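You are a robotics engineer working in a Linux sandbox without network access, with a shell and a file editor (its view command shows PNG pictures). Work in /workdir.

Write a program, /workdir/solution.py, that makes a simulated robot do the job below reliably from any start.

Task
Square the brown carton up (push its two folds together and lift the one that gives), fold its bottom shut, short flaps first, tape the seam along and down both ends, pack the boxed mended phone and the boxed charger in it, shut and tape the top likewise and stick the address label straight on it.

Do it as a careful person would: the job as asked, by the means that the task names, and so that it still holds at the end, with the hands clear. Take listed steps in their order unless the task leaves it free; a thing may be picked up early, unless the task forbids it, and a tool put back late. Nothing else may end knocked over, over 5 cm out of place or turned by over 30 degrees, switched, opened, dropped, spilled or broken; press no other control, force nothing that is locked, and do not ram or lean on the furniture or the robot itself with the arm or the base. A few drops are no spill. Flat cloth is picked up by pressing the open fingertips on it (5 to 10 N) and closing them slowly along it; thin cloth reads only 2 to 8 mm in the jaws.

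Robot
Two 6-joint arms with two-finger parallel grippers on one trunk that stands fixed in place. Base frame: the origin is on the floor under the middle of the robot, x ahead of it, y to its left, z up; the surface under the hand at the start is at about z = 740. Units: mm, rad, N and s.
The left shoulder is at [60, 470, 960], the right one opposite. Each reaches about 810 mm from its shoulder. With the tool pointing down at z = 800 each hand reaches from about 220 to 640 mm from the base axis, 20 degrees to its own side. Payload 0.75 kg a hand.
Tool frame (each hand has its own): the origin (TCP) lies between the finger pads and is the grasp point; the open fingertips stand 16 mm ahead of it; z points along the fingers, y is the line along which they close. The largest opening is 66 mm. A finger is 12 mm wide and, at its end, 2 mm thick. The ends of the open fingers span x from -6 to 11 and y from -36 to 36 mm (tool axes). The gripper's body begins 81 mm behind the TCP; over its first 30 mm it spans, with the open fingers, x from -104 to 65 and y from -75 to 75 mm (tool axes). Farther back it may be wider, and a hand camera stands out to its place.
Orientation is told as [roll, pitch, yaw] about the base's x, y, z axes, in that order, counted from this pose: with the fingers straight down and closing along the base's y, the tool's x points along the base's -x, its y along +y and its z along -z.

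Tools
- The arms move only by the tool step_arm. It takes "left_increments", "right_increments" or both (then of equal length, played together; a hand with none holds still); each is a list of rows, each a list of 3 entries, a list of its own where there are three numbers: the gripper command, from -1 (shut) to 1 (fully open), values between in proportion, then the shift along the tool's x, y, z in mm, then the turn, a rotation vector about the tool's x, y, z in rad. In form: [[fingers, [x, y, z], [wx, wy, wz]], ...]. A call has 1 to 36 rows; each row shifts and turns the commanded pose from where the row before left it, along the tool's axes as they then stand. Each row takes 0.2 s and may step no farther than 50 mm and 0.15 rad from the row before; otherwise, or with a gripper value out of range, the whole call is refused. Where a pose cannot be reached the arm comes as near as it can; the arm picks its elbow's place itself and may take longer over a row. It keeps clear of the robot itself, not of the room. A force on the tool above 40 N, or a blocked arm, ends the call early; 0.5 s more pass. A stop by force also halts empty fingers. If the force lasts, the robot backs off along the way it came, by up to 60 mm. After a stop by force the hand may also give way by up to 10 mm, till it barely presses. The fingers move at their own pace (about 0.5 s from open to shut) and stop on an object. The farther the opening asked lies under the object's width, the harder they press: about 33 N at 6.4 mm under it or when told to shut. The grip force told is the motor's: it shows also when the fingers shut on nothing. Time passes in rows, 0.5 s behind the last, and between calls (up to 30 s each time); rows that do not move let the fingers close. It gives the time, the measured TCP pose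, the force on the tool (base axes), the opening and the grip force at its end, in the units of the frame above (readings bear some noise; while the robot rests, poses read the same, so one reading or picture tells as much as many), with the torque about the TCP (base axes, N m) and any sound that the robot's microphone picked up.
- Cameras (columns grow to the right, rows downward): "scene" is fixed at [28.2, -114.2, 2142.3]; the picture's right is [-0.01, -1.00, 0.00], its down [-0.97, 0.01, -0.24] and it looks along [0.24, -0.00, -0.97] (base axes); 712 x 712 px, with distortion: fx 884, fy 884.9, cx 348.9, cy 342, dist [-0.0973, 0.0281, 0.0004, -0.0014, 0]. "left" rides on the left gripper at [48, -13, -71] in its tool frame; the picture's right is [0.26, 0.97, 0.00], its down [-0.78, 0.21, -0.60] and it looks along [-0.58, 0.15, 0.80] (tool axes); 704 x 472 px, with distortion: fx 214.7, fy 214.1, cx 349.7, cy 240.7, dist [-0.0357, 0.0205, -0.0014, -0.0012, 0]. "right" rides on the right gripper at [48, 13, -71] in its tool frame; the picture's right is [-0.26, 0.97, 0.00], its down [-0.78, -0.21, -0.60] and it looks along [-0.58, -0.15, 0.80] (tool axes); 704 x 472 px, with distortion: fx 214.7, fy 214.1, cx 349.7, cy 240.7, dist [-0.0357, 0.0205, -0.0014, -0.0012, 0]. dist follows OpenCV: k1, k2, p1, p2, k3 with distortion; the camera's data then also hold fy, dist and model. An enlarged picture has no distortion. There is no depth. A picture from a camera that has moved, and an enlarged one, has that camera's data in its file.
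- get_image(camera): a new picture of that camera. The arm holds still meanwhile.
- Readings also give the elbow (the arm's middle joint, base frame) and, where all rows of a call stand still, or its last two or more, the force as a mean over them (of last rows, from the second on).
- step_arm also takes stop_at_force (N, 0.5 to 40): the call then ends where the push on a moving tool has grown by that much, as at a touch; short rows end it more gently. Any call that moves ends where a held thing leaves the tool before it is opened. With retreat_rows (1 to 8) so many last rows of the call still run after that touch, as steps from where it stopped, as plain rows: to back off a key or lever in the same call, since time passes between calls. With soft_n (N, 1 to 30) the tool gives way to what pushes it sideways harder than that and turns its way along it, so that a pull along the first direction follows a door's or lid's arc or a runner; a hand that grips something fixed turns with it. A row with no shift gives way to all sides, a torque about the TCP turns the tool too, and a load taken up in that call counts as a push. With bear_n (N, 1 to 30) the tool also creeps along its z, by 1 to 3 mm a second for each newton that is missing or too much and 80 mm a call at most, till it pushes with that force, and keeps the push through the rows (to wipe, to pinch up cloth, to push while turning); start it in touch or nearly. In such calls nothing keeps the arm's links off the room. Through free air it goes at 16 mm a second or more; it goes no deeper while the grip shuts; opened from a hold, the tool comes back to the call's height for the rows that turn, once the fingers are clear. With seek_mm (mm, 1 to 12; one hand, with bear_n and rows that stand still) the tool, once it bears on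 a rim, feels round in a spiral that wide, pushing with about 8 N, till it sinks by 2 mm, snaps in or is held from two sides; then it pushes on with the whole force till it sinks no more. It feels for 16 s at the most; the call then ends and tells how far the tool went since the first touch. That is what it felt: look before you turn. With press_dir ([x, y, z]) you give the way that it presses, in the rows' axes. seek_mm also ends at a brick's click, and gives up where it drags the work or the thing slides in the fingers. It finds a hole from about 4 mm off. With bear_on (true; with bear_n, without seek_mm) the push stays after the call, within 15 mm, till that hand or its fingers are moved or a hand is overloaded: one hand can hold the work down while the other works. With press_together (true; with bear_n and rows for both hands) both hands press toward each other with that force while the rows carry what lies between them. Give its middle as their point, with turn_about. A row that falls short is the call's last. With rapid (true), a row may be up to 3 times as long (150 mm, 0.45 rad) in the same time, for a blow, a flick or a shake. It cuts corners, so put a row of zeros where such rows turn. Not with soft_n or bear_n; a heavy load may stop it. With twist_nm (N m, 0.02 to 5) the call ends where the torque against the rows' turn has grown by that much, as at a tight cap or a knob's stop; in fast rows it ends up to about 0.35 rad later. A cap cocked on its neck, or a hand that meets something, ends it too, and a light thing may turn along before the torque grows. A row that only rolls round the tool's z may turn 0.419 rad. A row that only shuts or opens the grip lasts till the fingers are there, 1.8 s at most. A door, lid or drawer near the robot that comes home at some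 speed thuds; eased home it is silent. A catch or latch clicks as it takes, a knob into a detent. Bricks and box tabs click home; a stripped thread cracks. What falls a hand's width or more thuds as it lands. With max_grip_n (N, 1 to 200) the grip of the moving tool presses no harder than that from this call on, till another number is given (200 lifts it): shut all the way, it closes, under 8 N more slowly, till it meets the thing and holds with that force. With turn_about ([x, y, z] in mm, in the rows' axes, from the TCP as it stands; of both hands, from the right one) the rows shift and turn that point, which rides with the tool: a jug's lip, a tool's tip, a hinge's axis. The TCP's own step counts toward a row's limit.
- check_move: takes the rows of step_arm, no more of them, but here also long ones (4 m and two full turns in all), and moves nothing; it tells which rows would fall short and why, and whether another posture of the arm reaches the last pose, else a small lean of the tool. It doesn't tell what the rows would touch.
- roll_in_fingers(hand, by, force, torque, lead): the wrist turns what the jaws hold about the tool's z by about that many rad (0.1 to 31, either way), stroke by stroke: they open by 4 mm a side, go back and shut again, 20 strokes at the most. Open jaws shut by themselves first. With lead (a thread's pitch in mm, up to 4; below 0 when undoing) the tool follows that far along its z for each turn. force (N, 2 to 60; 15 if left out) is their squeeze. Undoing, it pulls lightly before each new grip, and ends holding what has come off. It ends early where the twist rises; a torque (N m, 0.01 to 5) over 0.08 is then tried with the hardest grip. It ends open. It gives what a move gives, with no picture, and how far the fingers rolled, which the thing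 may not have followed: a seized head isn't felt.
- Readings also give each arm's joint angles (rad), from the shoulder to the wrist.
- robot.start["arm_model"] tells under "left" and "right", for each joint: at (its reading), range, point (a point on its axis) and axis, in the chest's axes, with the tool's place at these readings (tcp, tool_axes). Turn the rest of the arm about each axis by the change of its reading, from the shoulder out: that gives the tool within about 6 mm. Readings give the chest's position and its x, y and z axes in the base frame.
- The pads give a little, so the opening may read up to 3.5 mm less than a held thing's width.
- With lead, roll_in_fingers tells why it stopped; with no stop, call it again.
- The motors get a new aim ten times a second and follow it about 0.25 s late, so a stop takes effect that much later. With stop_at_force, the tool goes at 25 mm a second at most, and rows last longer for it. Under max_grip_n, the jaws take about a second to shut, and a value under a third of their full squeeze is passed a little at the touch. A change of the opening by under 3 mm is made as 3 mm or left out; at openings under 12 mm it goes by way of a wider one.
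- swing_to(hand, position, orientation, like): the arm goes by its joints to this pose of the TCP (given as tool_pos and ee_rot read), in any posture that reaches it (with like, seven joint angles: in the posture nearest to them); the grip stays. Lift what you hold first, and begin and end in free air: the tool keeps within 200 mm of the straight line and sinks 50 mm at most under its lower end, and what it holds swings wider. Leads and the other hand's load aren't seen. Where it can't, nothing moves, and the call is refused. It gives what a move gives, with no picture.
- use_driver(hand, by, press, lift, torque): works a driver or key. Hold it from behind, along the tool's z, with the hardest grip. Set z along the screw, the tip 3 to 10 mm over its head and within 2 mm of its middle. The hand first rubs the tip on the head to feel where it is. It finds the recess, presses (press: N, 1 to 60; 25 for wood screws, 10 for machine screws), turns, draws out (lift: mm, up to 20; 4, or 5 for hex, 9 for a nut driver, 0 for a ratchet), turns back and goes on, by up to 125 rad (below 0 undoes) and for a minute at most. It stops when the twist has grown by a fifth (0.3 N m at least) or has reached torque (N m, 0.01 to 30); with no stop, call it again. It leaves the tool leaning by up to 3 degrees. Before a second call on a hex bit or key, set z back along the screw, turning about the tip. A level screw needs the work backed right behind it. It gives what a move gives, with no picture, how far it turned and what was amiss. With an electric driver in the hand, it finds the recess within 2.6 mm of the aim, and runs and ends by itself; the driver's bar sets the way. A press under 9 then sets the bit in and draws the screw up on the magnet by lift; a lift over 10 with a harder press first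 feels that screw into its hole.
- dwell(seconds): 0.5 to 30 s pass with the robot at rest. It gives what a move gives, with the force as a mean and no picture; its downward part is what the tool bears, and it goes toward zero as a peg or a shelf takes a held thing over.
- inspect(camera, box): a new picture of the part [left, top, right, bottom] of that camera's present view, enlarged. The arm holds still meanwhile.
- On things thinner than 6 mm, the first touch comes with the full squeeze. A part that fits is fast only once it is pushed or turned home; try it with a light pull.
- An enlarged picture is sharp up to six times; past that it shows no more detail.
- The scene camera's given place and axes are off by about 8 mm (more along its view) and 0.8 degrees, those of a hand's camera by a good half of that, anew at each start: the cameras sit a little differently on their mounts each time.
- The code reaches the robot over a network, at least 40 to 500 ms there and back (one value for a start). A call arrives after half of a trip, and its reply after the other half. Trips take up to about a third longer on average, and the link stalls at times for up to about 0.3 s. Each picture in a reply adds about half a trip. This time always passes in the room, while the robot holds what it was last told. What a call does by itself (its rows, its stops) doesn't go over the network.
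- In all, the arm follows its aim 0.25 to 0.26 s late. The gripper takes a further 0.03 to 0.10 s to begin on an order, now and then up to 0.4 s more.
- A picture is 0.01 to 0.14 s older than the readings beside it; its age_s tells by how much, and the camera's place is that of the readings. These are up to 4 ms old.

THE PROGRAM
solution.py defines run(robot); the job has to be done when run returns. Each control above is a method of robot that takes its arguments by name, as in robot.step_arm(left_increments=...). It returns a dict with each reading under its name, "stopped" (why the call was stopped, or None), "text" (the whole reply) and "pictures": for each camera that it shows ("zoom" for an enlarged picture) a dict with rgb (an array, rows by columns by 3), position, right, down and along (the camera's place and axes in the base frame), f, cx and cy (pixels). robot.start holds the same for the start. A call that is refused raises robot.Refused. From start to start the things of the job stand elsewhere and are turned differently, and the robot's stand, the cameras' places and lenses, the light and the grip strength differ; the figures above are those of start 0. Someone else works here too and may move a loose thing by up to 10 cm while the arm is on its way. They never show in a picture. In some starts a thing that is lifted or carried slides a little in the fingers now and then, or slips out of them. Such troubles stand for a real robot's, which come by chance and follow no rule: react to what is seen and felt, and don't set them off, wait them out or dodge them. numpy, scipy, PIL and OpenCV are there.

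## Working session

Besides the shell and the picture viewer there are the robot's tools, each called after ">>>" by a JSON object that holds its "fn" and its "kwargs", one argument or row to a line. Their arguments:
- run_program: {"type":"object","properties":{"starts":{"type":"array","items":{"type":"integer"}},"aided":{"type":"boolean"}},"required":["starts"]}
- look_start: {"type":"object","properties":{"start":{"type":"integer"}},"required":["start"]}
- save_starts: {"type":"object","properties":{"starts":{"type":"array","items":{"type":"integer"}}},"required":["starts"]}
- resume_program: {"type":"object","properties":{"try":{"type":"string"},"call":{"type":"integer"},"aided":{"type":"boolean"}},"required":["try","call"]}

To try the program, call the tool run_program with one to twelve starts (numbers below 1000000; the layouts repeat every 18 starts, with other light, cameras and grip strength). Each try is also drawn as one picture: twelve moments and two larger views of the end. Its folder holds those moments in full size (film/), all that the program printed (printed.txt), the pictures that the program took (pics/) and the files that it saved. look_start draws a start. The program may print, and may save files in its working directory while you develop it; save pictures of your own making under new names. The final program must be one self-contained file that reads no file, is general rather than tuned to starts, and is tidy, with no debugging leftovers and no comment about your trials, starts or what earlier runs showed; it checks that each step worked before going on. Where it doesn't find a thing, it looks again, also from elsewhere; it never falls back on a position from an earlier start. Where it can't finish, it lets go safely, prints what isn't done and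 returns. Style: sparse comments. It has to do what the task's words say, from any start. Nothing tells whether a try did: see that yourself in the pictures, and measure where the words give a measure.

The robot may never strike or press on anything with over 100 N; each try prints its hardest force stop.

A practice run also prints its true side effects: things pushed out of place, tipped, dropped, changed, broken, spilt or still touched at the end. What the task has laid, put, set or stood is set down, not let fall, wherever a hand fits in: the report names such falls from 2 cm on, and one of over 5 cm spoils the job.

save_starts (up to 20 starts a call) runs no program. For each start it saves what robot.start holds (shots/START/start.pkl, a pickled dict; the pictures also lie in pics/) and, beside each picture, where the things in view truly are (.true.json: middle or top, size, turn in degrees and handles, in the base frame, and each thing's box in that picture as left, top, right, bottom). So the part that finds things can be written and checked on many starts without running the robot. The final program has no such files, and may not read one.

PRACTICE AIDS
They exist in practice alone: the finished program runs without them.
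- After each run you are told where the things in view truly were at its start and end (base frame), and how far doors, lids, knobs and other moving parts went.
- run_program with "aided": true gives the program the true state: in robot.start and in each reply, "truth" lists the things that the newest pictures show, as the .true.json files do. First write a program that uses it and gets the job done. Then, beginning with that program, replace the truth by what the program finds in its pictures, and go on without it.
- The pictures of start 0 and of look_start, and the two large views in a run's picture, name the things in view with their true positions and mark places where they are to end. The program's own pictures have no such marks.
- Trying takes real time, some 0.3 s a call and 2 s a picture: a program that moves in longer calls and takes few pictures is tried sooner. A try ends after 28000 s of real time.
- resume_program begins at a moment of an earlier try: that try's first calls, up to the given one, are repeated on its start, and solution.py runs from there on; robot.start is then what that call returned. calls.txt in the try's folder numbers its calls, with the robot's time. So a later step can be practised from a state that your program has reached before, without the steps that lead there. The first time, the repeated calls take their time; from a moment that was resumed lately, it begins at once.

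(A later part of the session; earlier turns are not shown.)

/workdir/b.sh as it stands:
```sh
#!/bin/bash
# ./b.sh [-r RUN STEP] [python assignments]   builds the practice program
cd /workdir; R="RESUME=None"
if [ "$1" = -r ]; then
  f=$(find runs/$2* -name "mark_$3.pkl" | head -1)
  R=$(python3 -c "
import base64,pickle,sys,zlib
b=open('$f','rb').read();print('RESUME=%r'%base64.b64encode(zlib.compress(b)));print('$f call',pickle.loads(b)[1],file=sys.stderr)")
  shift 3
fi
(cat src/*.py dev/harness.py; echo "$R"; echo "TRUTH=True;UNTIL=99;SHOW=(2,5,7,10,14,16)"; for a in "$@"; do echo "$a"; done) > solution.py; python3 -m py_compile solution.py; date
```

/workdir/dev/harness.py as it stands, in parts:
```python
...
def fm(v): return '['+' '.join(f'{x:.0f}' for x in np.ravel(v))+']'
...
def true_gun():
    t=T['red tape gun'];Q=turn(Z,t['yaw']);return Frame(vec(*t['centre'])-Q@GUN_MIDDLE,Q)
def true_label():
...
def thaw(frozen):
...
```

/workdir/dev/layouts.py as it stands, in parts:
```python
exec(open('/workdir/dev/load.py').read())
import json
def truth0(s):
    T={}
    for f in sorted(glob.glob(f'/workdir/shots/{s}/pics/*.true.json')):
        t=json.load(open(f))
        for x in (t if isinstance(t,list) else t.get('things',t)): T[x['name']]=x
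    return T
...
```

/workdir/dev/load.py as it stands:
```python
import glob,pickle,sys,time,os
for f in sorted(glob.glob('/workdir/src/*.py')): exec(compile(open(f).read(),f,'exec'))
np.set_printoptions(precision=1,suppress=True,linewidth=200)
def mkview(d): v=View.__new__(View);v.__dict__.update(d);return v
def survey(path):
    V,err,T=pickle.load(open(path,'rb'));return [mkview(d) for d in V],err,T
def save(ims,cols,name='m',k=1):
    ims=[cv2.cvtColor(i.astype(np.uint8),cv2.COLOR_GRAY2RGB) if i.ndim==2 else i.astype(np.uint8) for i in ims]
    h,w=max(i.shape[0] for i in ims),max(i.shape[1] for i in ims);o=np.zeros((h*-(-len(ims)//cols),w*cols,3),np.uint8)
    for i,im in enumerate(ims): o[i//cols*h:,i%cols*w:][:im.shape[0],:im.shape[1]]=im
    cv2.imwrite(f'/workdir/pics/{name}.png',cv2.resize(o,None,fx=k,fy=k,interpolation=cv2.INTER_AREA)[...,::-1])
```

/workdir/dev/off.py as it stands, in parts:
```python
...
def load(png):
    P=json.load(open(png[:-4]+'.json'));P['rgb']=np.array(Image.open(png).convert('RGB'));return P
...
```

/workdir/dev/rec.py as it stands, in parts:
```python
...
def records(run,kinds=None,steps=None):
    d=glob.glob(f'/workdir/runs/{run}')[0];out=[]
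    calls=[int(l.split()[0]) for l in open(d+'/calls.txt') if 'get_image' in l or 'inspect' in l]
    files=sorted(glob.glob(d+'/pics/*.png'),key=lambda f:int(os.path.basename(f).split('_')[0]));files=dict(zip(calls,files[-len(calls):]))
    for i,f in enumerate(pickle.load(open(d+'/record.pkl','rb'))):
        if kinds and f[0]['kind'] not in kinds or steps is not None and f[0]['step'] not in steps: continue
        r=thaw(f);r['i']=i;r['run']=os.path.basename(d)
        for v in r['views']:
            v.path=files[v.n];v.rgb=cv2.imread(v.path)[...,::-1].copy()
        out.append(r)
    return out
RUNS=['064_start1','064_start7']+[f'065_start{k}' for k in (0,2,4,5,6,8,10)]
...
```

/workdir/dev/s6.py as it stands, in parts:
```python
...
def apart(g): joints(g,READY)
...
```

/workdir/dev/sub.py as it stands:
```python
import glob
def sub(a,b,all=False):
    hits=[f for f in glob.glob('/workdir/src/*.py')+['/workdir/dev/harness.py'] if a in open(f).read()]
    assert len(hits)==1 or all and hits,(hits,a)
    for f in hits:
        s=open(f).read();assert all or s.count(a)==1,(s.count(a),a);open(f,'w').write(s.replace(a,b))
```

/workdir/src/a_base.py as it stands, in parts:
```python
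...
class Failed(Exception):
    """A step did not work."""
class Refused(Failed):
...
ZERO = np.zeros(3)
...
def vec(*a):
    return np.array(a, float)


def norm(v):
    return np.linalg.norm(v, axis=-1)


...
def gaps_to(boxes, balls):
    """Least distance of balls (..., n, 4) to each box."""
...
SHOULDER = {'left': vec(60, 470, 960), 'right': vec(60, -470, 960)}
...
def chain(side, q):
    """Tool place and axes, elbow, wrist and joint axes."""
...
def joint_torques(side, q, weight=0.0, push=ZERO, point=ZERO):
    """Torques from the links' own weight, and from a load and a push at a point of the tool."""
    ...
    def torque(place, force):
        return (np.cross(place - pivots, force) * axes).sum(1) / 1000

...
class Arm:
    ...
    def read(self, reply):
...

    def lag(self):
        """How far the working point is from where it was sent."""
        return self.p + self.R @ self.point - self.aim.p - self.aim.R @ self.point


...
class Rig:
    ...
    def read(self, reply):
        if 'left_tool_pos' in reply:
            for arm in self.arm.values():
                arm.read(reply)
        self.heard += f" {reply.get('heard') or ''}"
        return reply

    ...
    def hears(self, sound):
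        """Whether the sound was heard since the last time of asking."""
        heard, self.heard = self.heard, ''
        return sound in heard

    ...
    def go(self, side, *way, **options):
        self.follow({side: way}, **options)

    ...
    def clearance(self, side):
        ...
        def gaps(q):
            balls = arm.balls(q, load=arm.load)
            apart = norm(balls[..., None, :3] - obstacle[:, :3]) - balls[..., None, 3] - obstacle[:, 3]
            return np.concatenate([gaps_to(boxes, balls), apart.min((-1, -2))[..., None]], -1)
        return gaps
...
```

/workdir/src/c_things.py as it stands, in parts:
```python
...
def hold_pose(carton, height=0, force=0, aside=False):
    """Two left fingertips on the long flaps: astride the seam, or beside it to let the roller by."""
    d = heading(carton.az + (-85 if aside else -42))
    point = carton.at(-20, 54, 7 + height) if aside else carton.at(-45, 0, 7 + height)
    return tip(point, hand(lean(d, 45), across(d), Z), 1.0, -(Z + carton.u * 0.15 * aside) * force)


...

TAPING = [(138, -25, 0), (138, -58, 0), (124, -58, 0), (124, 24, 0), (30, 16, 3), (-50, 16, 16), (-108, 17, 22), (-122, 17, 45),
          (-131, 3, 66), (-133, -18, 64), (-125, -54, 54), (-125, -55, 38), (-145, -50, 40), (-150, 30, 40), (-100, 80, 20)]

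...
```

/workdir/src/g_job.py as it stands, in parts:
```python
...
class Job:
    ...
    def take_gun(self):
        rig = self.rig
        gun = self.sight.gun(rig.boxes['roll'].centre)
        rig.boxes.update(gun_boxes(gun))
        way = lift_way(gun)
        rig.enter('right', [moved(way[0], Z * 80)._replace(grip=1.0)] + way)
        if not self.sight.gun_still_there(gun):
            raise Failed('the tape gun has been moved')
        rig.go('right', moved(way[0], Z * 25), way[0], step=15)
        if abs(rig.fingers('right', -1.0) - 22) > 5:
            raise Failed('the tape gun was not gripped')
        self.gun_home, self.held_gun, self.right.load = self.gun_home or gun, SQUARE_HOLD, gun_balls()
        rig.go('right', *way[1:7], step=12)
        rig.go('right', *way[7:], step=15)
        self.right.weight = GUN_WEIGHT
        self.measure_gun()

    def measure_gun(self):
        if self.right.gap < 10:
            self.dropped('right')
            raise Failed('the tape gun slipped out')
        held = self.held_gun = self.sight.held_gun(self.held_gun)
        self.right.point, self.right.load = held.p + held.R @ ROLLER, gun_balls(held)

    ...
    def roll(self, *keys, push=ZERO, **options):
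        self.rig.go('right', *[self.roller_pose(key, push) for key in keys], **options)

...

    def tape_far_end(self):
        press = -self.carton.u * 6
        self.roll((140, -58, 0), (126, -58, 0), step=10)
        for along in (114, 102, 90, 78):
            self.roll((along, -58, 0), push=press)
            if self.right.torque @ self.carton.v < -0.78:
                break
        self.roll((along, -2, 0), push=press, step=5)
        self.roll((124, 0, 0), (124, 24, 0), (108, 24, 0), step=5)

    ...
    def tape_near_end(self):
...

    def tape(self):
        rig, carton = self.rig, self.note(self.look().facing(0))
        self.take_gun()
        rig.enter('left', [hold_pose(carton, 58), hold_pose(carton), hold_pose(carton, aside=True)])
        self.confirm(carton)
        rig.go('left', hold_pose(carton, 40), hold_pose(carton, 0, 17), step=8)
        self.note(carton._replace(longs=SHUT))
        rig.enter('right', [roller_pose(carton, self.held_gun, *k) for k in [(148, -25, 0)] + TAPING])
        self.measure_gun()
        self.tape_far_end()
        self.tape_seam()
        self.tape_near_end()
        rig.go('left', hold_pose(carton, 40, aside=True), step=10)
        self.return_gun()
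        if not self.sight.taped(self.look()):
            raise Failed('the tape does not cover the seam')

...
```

View /workdir/pics/m.png

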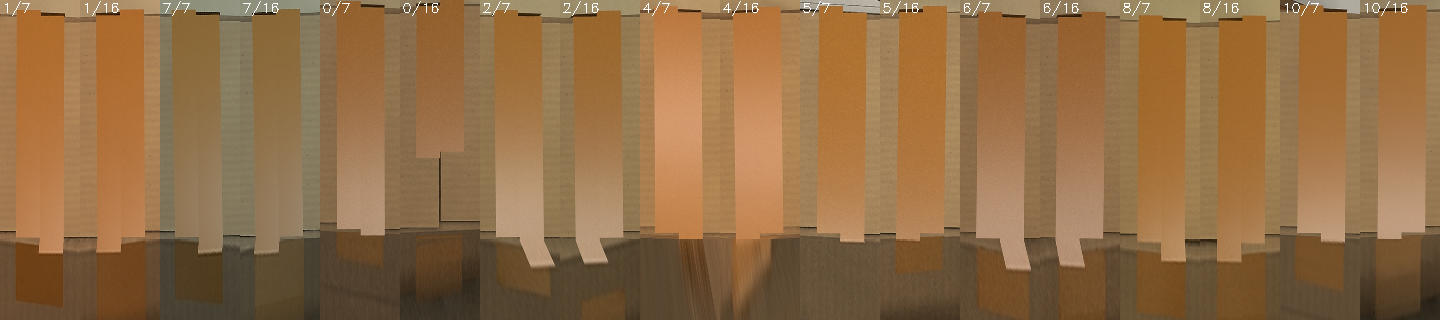

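```bash
cd /workdir && awk '$1>=296 && $1<=336 || $1>=585' runs/073_start5/log.txt | cut -c1-150
```

```text
296 gun in hand [-13 17 -2] [-0 0 -10]
296 SEE held_gun  0.0s
297 step 4 t521 r[85 -191 1097] e[-2 3 -0] F[2 5 -3] Ty0.32 g23.8 snap 
298 step 2 t522 r[85 -214 1107] e[-3 2 -0] F[0 3 -3] Ty0.33 g23.8  
300 step 4 t523 r[168 -176 1182] e[-1 1 -2] F[-4 -1 -7] Ty0.28 g23.8  
301 step 4 t525 r[250 -138 1260] e[-0 1 -1] F[-4 -1 -8] Ty0.21 g23.8  
302 step 4 t526 r[252 -258 1262] e[-4 1 0] F[4 1 -2] Ty0.16 g23.8  
303 step 1 t527 r[256 -288 1260] e[-0 1 -1] F[-5 1 -7] Ty0.23 g23.8  
303 FAILED the left arm cannot reach enter:465<near:1969<tape:1713<step:1936
304 step 9 t529 l[360 -71 1075] e[-0 -0 -0] F[-6 8 -2] Ty-0.07 g65.8  
305 step 4 t531 r[258 -289 1305] e[1 -1 -1] F[-4 -0 -9] Ty0.14 g23.8  
306 step 3 t532 r[258 -289 1339] e[1 -0 -2] F[-3 0 -7] Ty0.17 g23.8  
307 step 27 t538 l[225 572 1142] e[-0 -0 0] F[3 2 3] Ty-0.20 g65.8  
309 step 4 t540 r[353 -317 1251] e[-1 0 -2] F[1 -0 -3] Ty0.16 g23.8  
310 step 4 t541 r[409 -352 1144] e[-1 -1 -2] F[1 -0 -2] Ty0.16 g23.8  
311 step 1 t542 r[416 -360 1117] e[-3 1 -2] F[1 1 -2] Ty0.15 g23.8  
313 gun in hand [-14 15 -0] [-0 0 -10]
313 SEE held_gun  0.0s
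314 step 4 t544 r[402 -378 1084] e[-3 0 -2] F[1 0 -1] Ty0.24 g23.8  
315 step 4 t546 r[383 -399 1038] e[-4 2 -3] F[2 0 -2] Ty0.27 g23.8  
316 step 4 t547 r[376 -420 986] e[-3 0 -4] F[-4 3 -3] Ty0.29 g23.8  
317 step 4 t548 r[373 -440 934] e[-4 -1 -4] F[-4 2 -3] Ty0.36 g23.8  
318 step 4 t550 r[382 -459 891] e[-4 -1 -5] F[-5 2 -2] Ty0.35 g23.8  
319 step 1 t550 r[385 -463 881] e[-4 0 -4] F[-4 2 -1] Ty0.38 g23.8  
320 step 16 t554 r[343 -496 769] e[-0 0 -0] F[1 0 2] Ty0.00 g21.8  
321 step 1 t555 r[343 -496 768] e[-0 -1 -1] F[1 -0 2] Ty0.09 g66.1  
322 step 3 t556 r[344 -497 859] e[1 -1 0] F[-1 1 -4] Ty-0.15 g66.1  
323 step 9 t559 r[221 -574 1139] e[-0 -1 1] F[1 1 -4] Ty-0.13 g66.1  
325 SEE carton S(386,-126,3) z916 s[93 93] l[90 90] k2.5 0.0s
326 SEE gun  0.0s
327 step 10 t562 r[354 -489 849] e[0 1 -0] F[1 -0 2] Ty0.15 g66.1  
330 SEE gun_still_there True 0.0s
331 step 6 t565 r[353 -490 769] e[-1 -0 -0] F[3 0 2] Ty0.17 g66.1  
332 step 1 t566 r[352 -491 768] e[-2 -1 -1] F[4 0 5] Ty0.25 g21.8  
333 step 15 t570 r[387 -454 873] e[-2 -0 -2] F[1 -0 -0] Ty-0.10 g22.0  
334 step 20 t574 r[412 -327 1102] e[-1 0 -5] F[0 -1 -8] Ty0.13 g22.0  
335 gun in hand [-6 -0 28] [0 -6 -1]
335 SEE held_gun  0.0s
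336 step 34 t582 l[332 -122 994] e[-1 -0 2] F[-3 9 -1] Ty0.06 g65.8  
585 gun in hand [-17 11 43] [1 -12 -7]
585 SEE held_gun  0.0s
586 step 4 t859 r[398 -399 1082] e[-3 2 -2] F[-4 2 -4] Ty0.25 g23.2  
587 step 4 t860 r[381 -422 1039] e[-4 1 -2] F[-4 2 -4] Ty0.31 g23.2  
588 step 4 t861 r[377 -442 990] e[-4 -1 -3] F[-5 2 -2] Ty0.32 g23.2  
589 step 4 t863 r[377 -462 941] e[-3 -2 -3] F[-5 2 -2] Ty0.31 g23.2  
590 step 4 t864 r[387 -479 899] e[-4 -2 -4] F[-4 2 -3] Ty0.37 g23.2  
591 step 1 t865 r[391 -483 889] e[-3 -1 -4] F[-4 2 -2] Ty0.36 g23.2  
592 step 16 t869 r[347 -495 793] e[1 -1 4] F[5 0 -5] Ty0.08 g21.8  
593 step 1 t870 r[347 -495 793] e[1 -1 5] F[6 0 -2] Ty0.15 g65.8  
594 step 3 t871 r[347 -495 881] e[0 -1 0] F[-0 1 -3] Ty-0.11 g65.8  
595 step 9 t873 r[221 -573 1140] e[-0 1 1] F[1 1 -4] Ty-0.14 g65.8  
597 SEE carton S(394,-116,10) z916 s[93 93] l[90 90] k2.4 0.0s
598 SEE gun  0.0s
599 step 10 t877 r[356 -493 848] e[-0 -0 -1] F[1 -1 2] Ty0.14 g65.8  
602 SEE gun_still_there True 0.0s
603 step 6 t880 r[354 -493 768] e[-2 0 -1] F[3 0 2] Ty0.14 g65.8  
604 step 1 t881 r[353 -493 767] e[-2 0 -2] F[0 -0 5] Ty0.09 g22.0  
605 step 15 t884 r[390 -458 873] e[-2 -0 -2] F[2 -0 -1] Ty-0.04 g21.8  
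606 step 20 t889 r[416 -337 1103] e[0 -1 -5] F[-1 -1 -8] Ty0.14 g21.8  
607 gun in hand [-2 -1 1] [0 0 0]
607 SEE held_gun  0.0s
608 step 34 t896 l[341 -117 994] e[1 0 1] F[-4 10 -1] Ty0.10 g65.8  
612 SEE still_there True 0.0s
613 step 8 t900 l[339 -117 935] e[-1 1 0] F[1 -7 16] Ty-0.11 g65.8  
614 step 4 t901 r[480 -363 1134] e[-2 -1 -3] F[-6 1 -5] Ty0.24 g21.8  
615 step 4 t902 r[536 -398 1181] e[-1 -1 -4] F[-6 1 -6] Ty0.22 g21.8  
616 step 4 t904 r[578 -440 1245] e[-0 -1 -4] F[-6 2 -7] Ty0.23 g21.8  
617 step 4 t905 r[601 -486 1325] e[1 -4 -3] F[-6 2 -8] Ty0.18 g21.8  
618 step 4 t907 r[633 -403 1280] e[0 -1 -3] F[-8 2 -9] Ty0.18 g21.8  
619 step 4 t908 r[647 -315 1231] e[0 1 -2] F[-10 0 -8] Ty0.23 g21.8  
620 step 4 t909 r[637 -227 1175] e[-3 0 -4] F[-11 -0 -7] Ty0.20 g21.8  
621 step 4 t911 r[608 -142 1119] e[-3 0 -2] F[-13 -2 -7] Ty0.15 g21.8  
622 step 3 t912 r[574 -84 1075] e[-1 1 -2] F[-13 -3 -5] Ty0.03 g21.8  
624 gun in hand [-4 -2 1] [-0 1 -0]
624 SEE held_gun  0.0s
625 step 4 t914 r[569 -85 1007] e[-14 -5 -68] F[-9 -4 -4] Ty0.05 g21.8  stopped in row 4 (right hand): the arm was blocked; the commanded pose is now 
625 FAILED stopped in row 4 (right hand): the arm was blocked; the commanded pose is now the measured one check:311<play:341<play:1816<follow:367<go:3
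626 step 10 t917 l[339 -118 1053] e[-1 -1 39] F[-3 11 -2] Ty-0.05 g65.8  
628 step 4 t920 r[572 -84 1011] e[-8 -5 7] F[-3 -2 -4] Ty0.08 g21.8  stopped in row 4 (right hand): the arm was blocked; the commanded pose is now the
629 step 34 t927 l[223 582 1138] e[-2 8 -4] F[2 0 2] Ty-0.09 g65.8  
632 step 4 t930 r[602 -118 960] e[26 -29 -48] F[-10 -1 -4] Ty0.06 g21.8  stopped in row 4 (right hand): the force on the tool passed its limit at 40 N
634 step 4 t932 r[634 -186 1037] e[-0 0 -9] F[-11 -1 -5] Ty0.03 g21.8  
635 step 4 t934 r[633 -217 987] e[-13 -32 -55] F[-11 -1 -4] Ty0.03 g21.8  stopped in row 3 (right hand): the force on the tool passed its limit at 40 
```

View /workdir/runs/073_start5/film.png

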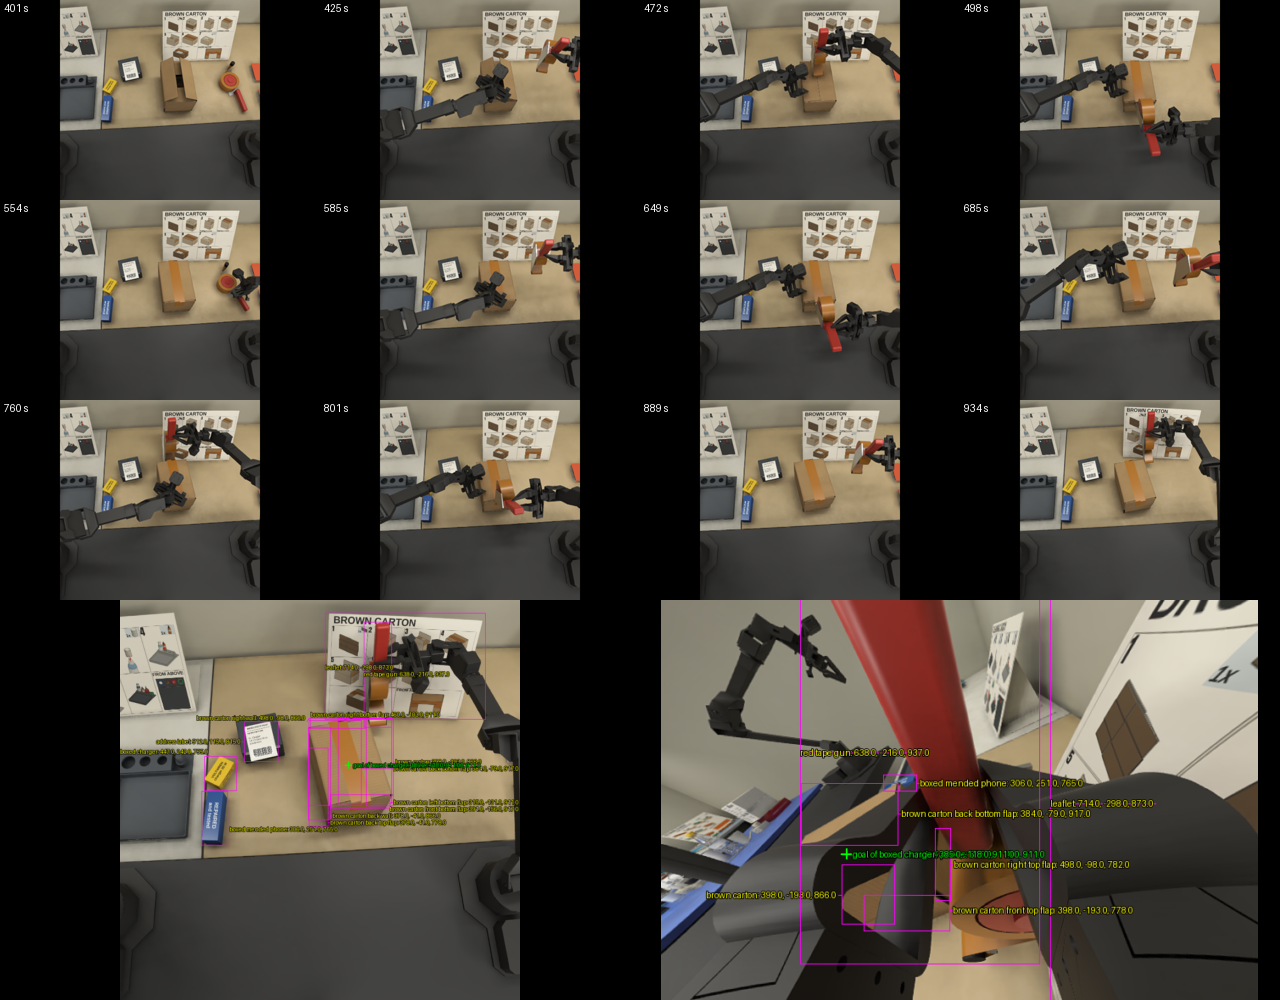

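```bash
cd /workdir/dev && cat > t1.py <<'E'
from rec import *
R=records('073*',['held_gun']);ims=[]
for r in R:
    v=r['views'][0]
    if v.n in(199,296,335,470,585,607): im=v.rgb.copy();cv2.putText(im,str(v.n),(5,25),0,.8,(255,255,0));ims.append(im);print(v.n,r['truth']['red tape gun'])
cv2.imwrite('../pics/m.png',cv2.resize(np.vstack([np.hstack(ims[:3]),np.hstack(ims[3:])]),None,fx=.65,fy=.65)[...,::-1])
E
python3 t1.py | cut -c1-330
```

```text
Traceback (most recent call last):
  File "/workdir/dev/t1.py", line 2, in <module>
    R=records('073*',['held_gun']);ims=[]
  File "/workdir/dev/rec.py", line 13, in records
    v.path=files[v.n];v.rgb=cv2.imread(v.path)[...,::-1].copy()
           ~~~~~^^^^^
KeyError: 212
```

View /workdir/pics/m.png

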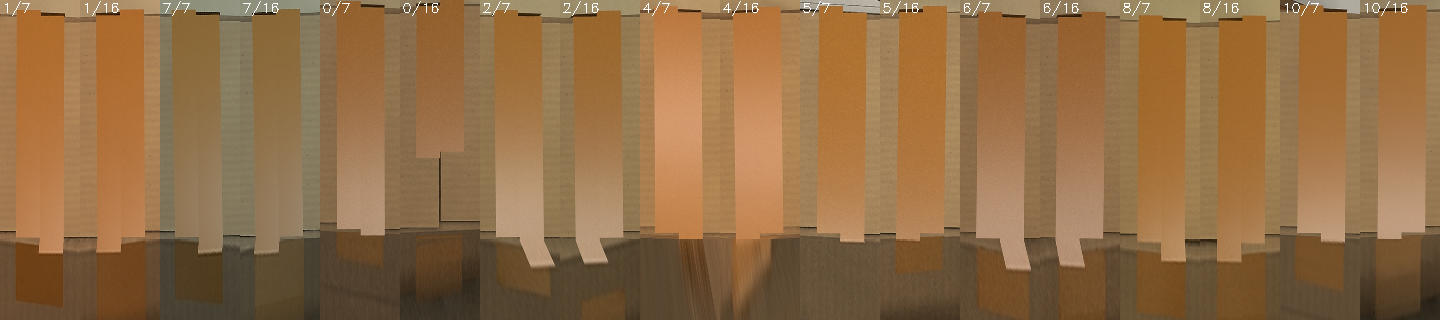

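```bash
cd /workdir/dev && python3 - <<'E'
s=open('rec.py').read()
a=s.index("    calls=[");b=s.index("    for i,f in")
s=s[:a]+'''    import json
    files=[(int(os.path.basename(f).split('_')[0]),f[:-4]+'png',json.load(open(f))) for f in glob.glob(d+'/pics/*.json') if 'true' not in f];files.sort(key=lambda k:k[0]);last=[0]
    def find(v):
        c=[(n,f) for n,f,j in files if n>last[0] and norm(vec(*j['position'])-v.told[0])<.06 and abs(j['f']-v.f[0])<.06 and abs(j['cx']-.5-v.middle[0])<.06 and abs(j['cy']-.5-v.middle[1])<.06]
        last[0]=c[0][0];return c[0][1]
'''+s[b:]
s=s.replace('''        if kinds and f[0]['kind'] not in kinds or steps is not None and f[0]['step'] not in steps: continue
        r=thaw(f);r['i']=i;r['run']=os.path.basename(d)
        for v in r['views']:
            v.path=files[v.n];v.rgb=cv2.imread(v.path)[...,::-1].copy()
''','''        r=thaw(f);r['i']=i;r['run']=os.path.basename(d)
        for v in r['views']: v.path=find(v)
        if kinds and f[0]['kind'] not in kinds or steps is not None and f[0]['step'] not in steps: continue
        for v in r['views']: v.rgb=cv2.imread(v.path)[...,::-1].copy()
''')
open('rec.py','w').write(s)
E
ls ../runs/073_start5/pics | head -4; rm ../pics/m.png; python3 t1.py | cut -c1-330
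```

```text
221_zoom.json
221_zoom.png
222_zoom.json
222_zoom.png
199 {'name': 'red tape gun', 'centre': [444.0, -368.0, 1063.0], 'size': [307.0, 125.0, 58.0], 'yaw': -15.0, 'tilt': 90, 'foot_top_z': [899.0, 1227.0], 'handles': [[407.0, -359.0, 1150.0]]}
296 {'name': 'red tape gun', 'centre': [136.0, -143.0, 1065.0], 'size': [307.0, 125.0, 58.0], 'yaw': 3.0, 'tilt': 91, 'foot_top_z': [933.0, 1198.0], 'handles': [[47.0, -147.0, 1099.0]]}
335 {'name': 'red tape gun', 'centre': [439.0, -318.0, 1061.0], 'size': [307.0, 125.0, 58.0], 'yaw': -34.0, 'tilt': 83, 'foot_top_z': [895.0, 1226.0], 'handles': [[402.0, -304.0, 1147.0]]}
470 {'name': 'red tape gun', 'centre': [441.0, -326.0, 1060.0], 'size': [307.0, 125.0, 58.0], 'yaw': -48.0, 'tilt': 79, 'foot_top_z': [894.0, 1225.0], 'handles': [[408.0, -305.0, 1146.0]]}
585 {'name': 'red tape gun', 'centre': [443.0, -368.0, 1064.0], 'size': [307.0, 125.0, 58.0], 'yaw': -20.0, 'tilt': 88, 'foot_top_z': [899.0, 1229.0], 'handles': [[406.0, -356.0, 1151.0]]}
607 {'name': 'red tape gun', 'centre': [442.0, -339.0, 1064.0], 'size': [307.0, 125.0, 58.0], 'yaw': -7.0, 'tilt': 90, 'foot_top_z': [900.0, 1228.0], 'handles': [[403.0, -334.0, 1151.0]]}
```

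View /workdir/pics/m.png

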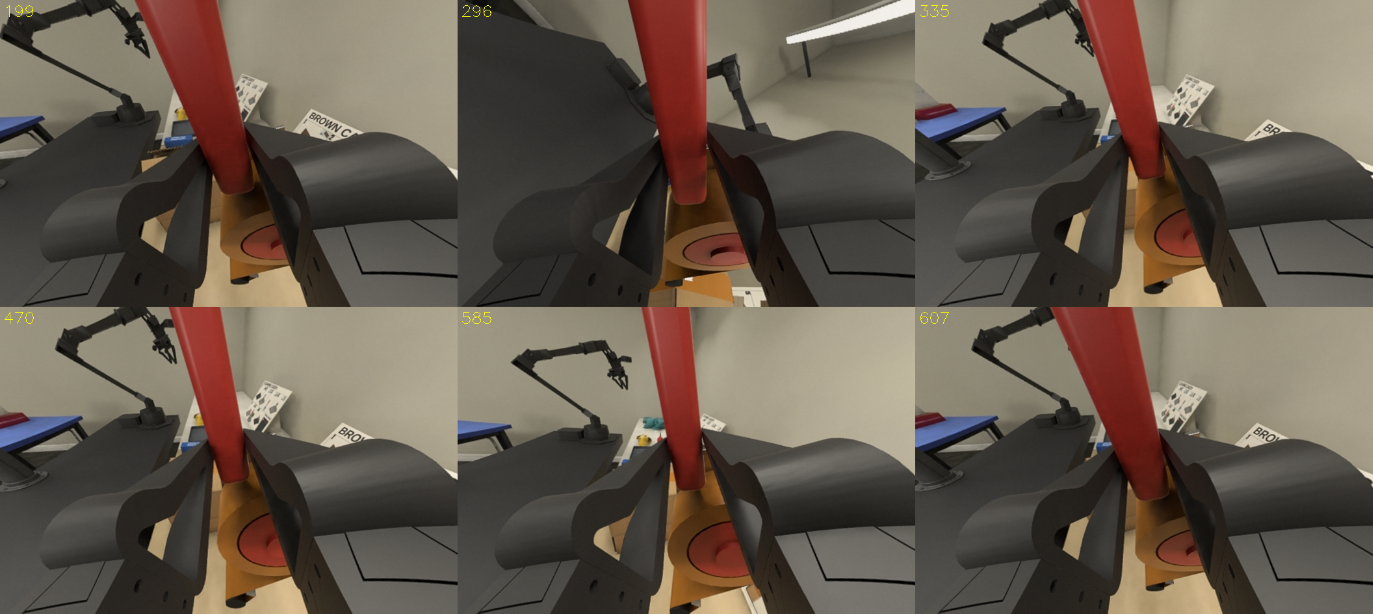

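```bash
cd /workdir && grep -h "left the tool" -r runs/*/log.txt runs/*/printed.txt -H 2>/dev/null | grep -v FAILED | grep -v Trying | cut -c1-150; for d in runs/06[3-5]*; do echo -n "$d: "; grep -E "gun in hand|held (phone|charger)" $d/log.txt | awk '{printf "%s ", $0}' | sed 's/gun in hand//g; s/held //g' | cut -c1-700; echo; done | cut -c1-620
```

```text
runs/065_start8/log.txt:40 step 3 t83 l[380 84 821] e[-0 0 31] F[-1 2 0] Ty0.00 g9.6  stopped in row 3 (left hand): the held thing left the tool; the 
runs/065_start8/log.txt:477 step 15 t944 r[383 -580 855] e[15 22 90] F[0 -0 -0] Ty0.08 g0.0  stopped in row 10 (right hand): the held thing left the t
runs/070_start5/log.txt:199 step 15 t414 r[404 -465 871] e[33 42 112] F[2 -1 1] Ty-0.02 g0.0  stopped in row 15 (right hand): the held thing left the 
runs/007_start8/printed.txt:STOP stopped in row 15 (right hand): the held thing left the tool; the commanded pose is now the measured one
runs/007_start8/printed.txt:STOP stopped in row 6 (left hand): the held thing left the tool; the commanded pose is now the measured one
runs/018_start17/printed.txt:STOP stopped in row 5 (left hand): the held thing left the tool; the commanded pose is now the measured one
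runs/063_start1: 44 phone [1 1 1] -30.0 1 63 charger [0 0 -0] -30.0 1 

runs/063_start7: 44 phone [-2 -4 -2] 30.0 1 64 charger [-8 -1 -0] -30.0 12 

runs/064_start1: 44 phone [1 0 -1] -30.0 1 63 charger [2 0 -0] -30.0 1 210  [-0 4 2] [0 -2 -1] 227  [-1 4 0] [0 -1 -1] 239  [-2 1 -0] [-0 -1 1] 264  [-2 2 -1] [-0 -1 0] 287  [-2 4 6] [0 -4 -1] 369 charger [-2 -0 -1] 0.0 0 371 charger [-2 0 -1] 0.0 1 393 phone [-2 1 -0] 0.0 1 395 phone [-2 0 -0] 0.0 0 466  [-1 3 1] [0 -1 -0] 485  [-0 2 0] [0 -1 -0] 495  [-1 -0 -1] [-0 -1 1] 520  [-0 2 -0] [0 -1 -0] 539  [-1 5 2] [0 -2 -2] 

runs/064_start7: 53 phone [-2 -4 -1] 30.0 1 73 charger [-8 -2 1] -30.0 12 224  [-6 1 -3] [0 -1 -1] 241  [-7 1 -5] [0 -0 -0] 254  [-10 1 -5] [0 0 0] 278  [-10 1 -4] [0 -0 -1] 300  [-5 1 -7] [-0 0 -0] 317  [-7 1 -7] [-0 0 -0] 329  [-8 1 -7] [0 1 0] 355  [-7 3 -3] [-0 0 -0] 378  [-7 2 -3] [0 -2 -1] 459 charger [2 -3 -1] 0.0 1 461 charger [2 -2 -1] -1.0 0 482 phone [-1 -3 -1] -1.0 1 484 phone [-1 -3 -0] -1.0 0 555  [-6 2 -5] [0 -0 -1] 574  [-8 1 -5] [0 -0 -0] 586  [-10 0 -8] [0 1 0] 612  [-8 3 -3] [-0 0 -0] 629  [-10 3 -8] [-0 1 -2] 

runs/065_start0: 44 phone [3 -0 -1] 0.0 0 194  [-11 -4 -6] [-0 2 -1] 207  [-14 -4 -4] [-0 2 -1] 220  [-16 -7 -5] [0 3 0] 246  [-8 0 -3] [-0 2 -1] 267  [-13 -2 -4] [-0 1 -2] 366 charger [-0 1 -3] 179.0 0 368 charger [-1 -0 -4] 180.0 0 390 phone [-2 0 5] -1.0 1 392 phone [-2 -0 5] 0.0 1 463  [-8 -5 -2] [0 -1 -0] 476  [-11 -6 -1] [0 -0 -1] 489  [-14 -7 -4] [-0 1 -0] 515  [-6 -1 -3] [-0 1 -0] 533  [-11 -2 -3] [-0 1 -2] 

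runs/065_start10: 44 phone [-4 4 -1] -150.0 1 64 charger [-0 -0 -1] -30.0 0 217  [-4 -0 4] [0 -0 -0] 230  [-7 -0 5] [0 -0 -1] 243  [-10 -1 4] [-0 1 -0] 269  [-7 2 2] [-0 0 -0] 289  [-7 3 6] [0 -1 -2] 370 charger [-3 3 -2] 3.0 0 372 charger [-3 3 -2] 3.0 0 394 phone [0 3 -1] -176.0 1 396 phone [-0 3 -2] -176.0 0 467  [-4 1 6] [0 -0 -1] 481  [-7 1 6] [0 -1 -1] 493  [-9 -2 3] [0 1 0] 519  [-4 1 1] [-0 1 -0] 538  [-6 1 5] [0 -0 -1] 

runs/065_start2: 44 phone [-1 1 -2] -30.0 12 63 charger [1 -2 -2] -31.0 12 212  [-3 3 -7] [0 1 0] 225  [-1 2 -8] [0 1 1] 240  [-7 1 -11] [0 2 0] 266  [-9 -0 -12] [-0 2 -0] 285  [-9 8 -7] [-0 1 -3] 384 charger [-3 -3 -2] -1.0 0 386 charger [-2 -3 -2] 0.0 0 408 phone [-1 -3 -1] 0.0 1 410 phone [-1 -2 -1] 0.0 1 481  [-3 4 -8] [-0 1 -0] 494  [-1 2 -6] [0 1 0] 509  [-7 1 -12] [0 4 1] 535  [-10 1 -13] [-0 3 -0] 557  [-10 8 -11] [-0 4 -3] 

runs/065_start3: 
runs/065_start4: 46 charger [-5 -2 -1] -90.0 1 200  [-5 -3 -7] [0 0 1] 212  [-5 -3 -7] [0 1 0] 227  [-10 -5 -8] [0 1 1] 253  [-12 0 -8] [-0 2 -1] 273  [-14 2 -8] [-0 1 -3] 354 charger [5 -3 -1] -13.0 13 356 charger [4 -3 -1] -13.0 12 378 phone [3 -4 3] 168.0 1 380 phone [3 -4 3] 168.0 2 451  [-5 -1 -10] [-0 1 -0] 464  [-7 -2 -8] [-0 1 -0] 479  [-12 -5 -14] [0 4 1] 505  [-9 -0 -13] [-0 4 -0] 524  [-14 -2 -15] [-0 4 -0] 

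runs/065_start5: 46 charger [4 -1 0] -30.0 0 199  [-7 0 -5] [-0 4 -1] 213  [-8 -1 -5] [-0 5 -1] 228  [-22 -2 -10] [-0 8 -0] 254  [-19 -1 -13] [0 8 0] 278  [-21 3 -8] [-0 6 -3] 359 charger [-1 1 6] 3.0 0 361 charger [-0 -0 1] 3.0 1 383 phone [-5 1 3] -177.0 3 385 phone [-4 1 2] -177.0 3 456  [-1 -1 1] [-0 1 -0] 468  [-2 -2 3] [0 -0 -0] 483  [-8 -3 -3] [0 3 0] 509  [-4 -0 -6] [-0 3 -0] 528  [-8 5 -3] [-0 3 -3] 

runs/065_start6: 45 phone [-1 2 -3] -149.0 1 64 charger [1 2 -1] -30.0 0 217  [-2 6 -1] [-0 1 -0] 230  [-1 3 -1] [-0 1 -0] 245  [-7 3 -4] [-0 2 -0] 271  [-8 2 -6] [-0 2 -0] 291  [-8 8 -3] [-0 2 -2] 372 charger [-3 1 -2] -4.0 1 374 charger [-4 1 -2] -4.0 1 396 phone [3 1 -1] 176.0 1 398 phone [2 1 -1] 176.0 0 469  [-1 6 -2] [-0 2 -0] 482  [1 4 -3] [-0 1 -1] 497  [-5 3 -10] [-0 5 -0] 523  [-7 3 -12] [-0 5 -1] 542  [-7 8 -8] [-0 4 -2] 

runs/065_start8: 60 phone [-1 1 1] -180.0 3 79 charger [0 2 -3] -29.0 0 231  [4 -1 -3] [0 2 1] 244  [5 -1 -2] [0 2 1] 256  [2 -5 -4] [0 3 2] 281  [-2 -5 -3] [0 2 1] 301  [2 1 0] [-0 0 -1] 382 charger [0 1 -3] -4.0 0 384 charger [-1 1 -3] -4.0 0 406 phone [2 1 -1] 175.0 0 408 phone [1 1 -1] 176.0 0 493  [-3 -1 -9] [0 7 1] 507  [-8 0 -9] [0 7 1] 520  [-12 -4 -11] [0 8 2] 546  [-17 -4 -11] [0 8 1] 565  [-13 1 -11] [-0 8 -0] 
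```

```bash
cd /workdir
cd dev && cat > t1.py <<'E'
from rec import *
for run in RUNS+['073*']:
  o=[]
  for r in records(run,['held_gun']):
    a=r['arm']['right'];own,ex=joint_torques('right',a.q,4.3,ZERO,a.point)
    if a.p[0]>530: o.append(f'{fm(a.p)} {own[1]+ex[1]:.2f}')
  print(run,*o[::3],o[-1])
E
python3 t1.py
```

```text
064_start1 [552 -150 1064] 11.14 [535 -157 1051] 10.62
064_start7 [555 -158 1071] 11.00 [550 -163 1057] 10.83 [550 -163 1057] 10.83
065_start0 [566 -135 1071] 11.55 [547 -158 1062] 10.84
065_start2 [552 -122 1065] 11.42 [538 -157 1049] 10.63
065_start4 [564 -134 1067] 11.47 [551 -156 1057] 10.90
065_start5 [567 -130 1070] 11.68 [549 -160 1052] 10.94
065_start6 [570 -141 1062] 11.66 [537 -154 1049] 10.65 [537 -154 1049] 10.65
065_start8 [569 -141 1059] 11.68 [547 -160 1056] 10.85
065_start10 [564 -138 1067] 11.61 [539 -158 996] 11.12
073* [566 -128 1065] 11.68 [569 -132 1065] 11.83 [574 -121 1064] 12.20 [533 -128 1134] 11.16 [575 -84 1063] 12.73
```

```bash
cd /workdir && python3 - <<'E'
import sys;sys.path.insert(0,'dev')
from sub import sub
s=open('src/g_job.py').read()
a,b=s.index('    def tape_far_end'),s.index('    def tape(self)')
s=s[:a]+'''    def tape_wall(self, end, keys):
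        """Rolls along an end wall. The gun gives in the fingers, so the hand wrings it until it presses hard enough."""
        press = -self.carton.u * end * 5
        self.roll((end * 134, *keys[0]), step=10)
        self.measure_gun()
        self.roll((end * 134, *keys[0]), (end * 126, *keys[0]), step=5)
        self.rig.hears('rip')
        for wring in -end * np.arange(0, 29, 4):
            self.roll((end * 124, *keys[0], wring), push=press)
            if -end * self.right.torque @ self.carton.v > 0.95:
                break
        self.roll(*[(end * 124, *key, wring) for key in keys[1:]], push=press, step=4)
        if not self.rig.hears('rip'):
            raise Failed('no tape was laid on the end wall')
        return wring

    def tape_seam(self):
        rig, carton, up = self.rig, self.carton, 15.0
        self.roll((128, -7, 0), (128, 26, 0), (106, 26, 0), step=6, twist=0.07)
        self.measure_gun()
        for along in (106, 106, 82, 58, 34, 34, 10, -14, -38, -62, -86, -106):
            self.roll((along, up, np.interp(along, (-108, -10, 30, 106), (22, 12, 3, 0))), push=-Z * 7.5, step=6)
            up = np.clip(up + 0.8 * self.right.lag()[2], 0, 24)
            if along == 34 and self.left.aim.push[2] > -19:
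                rig.go('left', hold_pose(carton, 25), hold_pose(carton, 20, aside=True), hold_pose(carton, 0, 20, True), step=10)
        self.roll((-108, up + 3, 22), (-122, up + 3, 45), (-133, 3, 62), step=5, twist=0.07)

    def cut_tape(self, wring):
        self.rig.hears('snap')
        for tilt in (50, 46, 42, 38, 34, 30):
            self.roll((-124 - 0.4 * max(0, 40 - tilt), -49, tilt, wring), push=self.carton.u * 4)
            if self.rig.hears('snap'):
                break
        self.roll((-128, -49, tilt, wring / 2), (-142, -40, 40, wring / 2), (-150, 40, 40), step=10)
        self.measure_gun()

'''+s[b:]
s=s.replace('''        self.measure_gun()
        self.tape_far_end()
        self.tape_seam()
        self.tape_near_end()
''','''        self.measure_gun()
        self.tape_wall(1, [(-51, 0), (-7, 0)])
        self.tape_seam()
        self.cut_tape(self.tape_wall(-1, [(-16, 63), (-30, 61), (-48, 56)]))
''')
open('src/g_job.py','w').write(s)
sub('''TAPING = [(138, -25, 0), (138, -58, 0), (124, -58, 0), (124, 24, 0), (30, 16, 3), (-50, 16, 16), (-108, 17, 22), (-122, 17, 45),
          (-131, 3, 66), (-133, -18, 64), (-125, -54, 54), (-125, -55, 38), (-145, -50, 40), (-150, 30, 40), (-100, 80, 20)]''',
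'''TAPING = [(138, -25, 0), (138, -52, 0), (124, -52, 0, -20), (124, 24, 0), (30, 16, 3), (-50, 16, 16), (-108, 17, 22), (-122, 17, 45),
          (-133, 3, 62), (-134, -16, 63), (-124, -48, 56, 15), (-125, -49, 38, 15), (-142, -40, 40), (-150, 40, 40), (-100, 80, 20)]''')
sub('''        return (np.cross(place - pivots, force) * axes).sum(1) / 1000''','''        return (np.cross(place - pivots, force) * axes).sum(1) / 1000''')
sub('''    def lag(self):''','''    def strain(self, q):
        """The torque on the shoulder, which gives way at about 12.5 N m."""
        p, R, elbow, wrist, axes = chain(self.side, q)
        places = zip((3.92, 8.34, 4.41, 8.83, self.weight), (SHOULDER[self.side], elbow, wrist, wrist + R[..., 2] * 90, p))
        return (np.cross(sum(n * (place - SHOULDER[self.side]) for n, place in places), -Z) * axes[1]).sum(-1) / 1000

    def lag(self):''')
sub('''            return np.concatenate([gaps_to(boxes, balls), apart.min((-1, -2))[..., None]], -1)''','''            return np.concatenate([gaps_to(boxes, balls), np.stack([apart.min((-1, -2)), 100 * (12 - arm.strain(q))], -1)], -1)''')
E
cd dev && cat > t1.py <<'E'
from rec import *
for run in ['065_start8','073*']:
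  o=[]
  for r in records(run,['held_gun']):
    a=r['arm']['right'];own,ex=joint_torques('right',a.q,4.3,ZERO,a.point)
    if a.p[0]>530: o.append(f'{fm(a.p)} {own[1]+ex[1]:.2f} {a.strain(a.q):.2f}')
  print(run,*o[::3],o[-1])
E
python3 t1.py; cd ..; ./b.sh -r 065_start5 7 'UNTIL=8' 'SHOW=(7,)'
```

```text
065_start8 [569 -141 1059] 11.68 11.73 [547 -160 1056] 10.85 10.89
073* [566 -128 1065] 11.68 11.75 [569 -132 1065] 11.83 11.90 [574 -121 1064] 12.20 12.27 [533 -128 1134] 11.16 11.22 [575 -84 1063] 12.73 12.80
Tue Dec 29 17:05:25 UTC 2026runs/065_start5/mark_7.pkl call 187
```

>>> {"fn": "resume_program", "kwargs": {
  "try": "065_start5",
  "call": 187,
  "aided": true
}}

```text
start 5: the program ran to its end; ended at 552 s after 122 calls; force stops 0; side effects: none; picture: runs/074_start5/film.png
truly, at the start (base frame, mm): brown carton middle [355.0, -84.0, 742.0], turned -102.0 degrees; boxed mended phone middle [306.0, 251.0, 765.0], turned 176.0 degrees; brown carton inside top [311.0, -75.0, 818.0], turned -102.0 degrees; boxed charger middle [292.0, 110.0, 755.0], turned -80.0 degrees; address label middle [512.0, 115.0, 815.0], turned -79.0 degrees; label feeder middle [537.0, 120.0, 777.0], turned -79.0 degrees; brown carton left wall middle [362.0, -50.0, 748.0], turned to 2.0 degrees (shut 90.0, open 0.0); brown carton back wall middle [324.0, -231.0, 751.0], turned to 178.0 degrees (shut 90.0, open 0.0); brown carton front bottom flap middle [268.0, -66.0, 742.0], turned to 0.0 degrees (shut 90.0, open 0.0); brown carton left bottom flap middle [279.0, -32.0, 748.0], turned to 0.0 degrees (shut 90.0, open 0.0); brown carton back bottom flap middle [237.0, -212.0, 751.0], turned to 0.0 degrees (shut 90.0, open 0.0); brown carton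 left top flap middle [445.0, -68.0, 748.0], turned to 0.0 degrees (shut 90.0, open 0.0); brown carton front top flap middle [442.0, -103.0, 742.0], turned to 0.0 degrees (shut 90.0, open 0.0); brown carton back top flap middle [411.0, -249.0, 751.0], turned to 0.0 degrees (shut 90.0, open 0.0); grey caddy middle [391.0, 440.0, 764.0], turned -90.0 degrees; red tape gun middle [394.0, -471.0, 769.0], turned 10.0 degrees
truly, at the end (base frame, mm): brown carton middle [383.0, -204.0, 866.0], turned 2.0 degrees; boxed mended phone middle [306.0, 251.0, 765.0], turned 176.0 degrees; brown carton inside top [380.0, -128.0, 911.0], turned 2.0 degrees; boxed charger middle [447.0, 242.0, 755.0], turned -30.0 degrees; address label middle [512.0, 115.0, 815.0], turned -79.0 degrees; orange press pad middle [315.0, -654.0, 767.0], turned -90.0 degrees; press pad rest middle [315.0, -654.0, 752.0], turned -90.0 degrees; red dust blower middle [450.0, 605.0, 800.0], turned -90.0 degrees; bare display middle [308.0, -758.0, 766.0], turned -90.0 degrees; cracked black glass middle [324.0, -758.0, 768.0], turned -90.0 degrees; red tape gun middle [387.0, -458.0, 769.0], turned 22.0 degrees
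truly, parts that move: brown carton left wall turns from 90 (shut) to 0 (open) degrees: 2 at the start, 2 to 87.5 on the way, 87.5 at the end; brown carton back wall turns from 90 (shut) to 0 (open) degrees: 178 at the start, 92.5 to 178 on the way, 92.5 at the end; brown carton front bottom flap turns from 90 (shut) to 0 (open) degrees: 0 at the start, 0 to 90.4 on the way, 90.3 at the end; brown carton left bottom flap turns from 90 (shut) to 0 (open) degrees: 0 at the start, 0 to 93.4 on the way, 93.3 at the end; brown carton back bottom flap turns from 90 (shut) to 0 (open) degrees: 0 at the start, 0 to 90.4 on the way, 90.4 at the end; brown carton left top flap turns from 90 (shut) to 0 (open) degrees: 0 at the start, 0 to 1.3 on the way, 1.3 at the end; brown carton front top flap turns from 90 (shut) to 0 (open) degrees: 0 at the start, -1.1 to 1.4 on the way, 0.6 at the end; brown carton back top flap turns from 90 (shut) to 0 (open) degrees: 0 at the start, 0 to 6.2 on the way, 1.8 at the end
7 S(384,-127,2) z916 s[93 93] l[90 90] k2.5
calls 309 cpu 1
```

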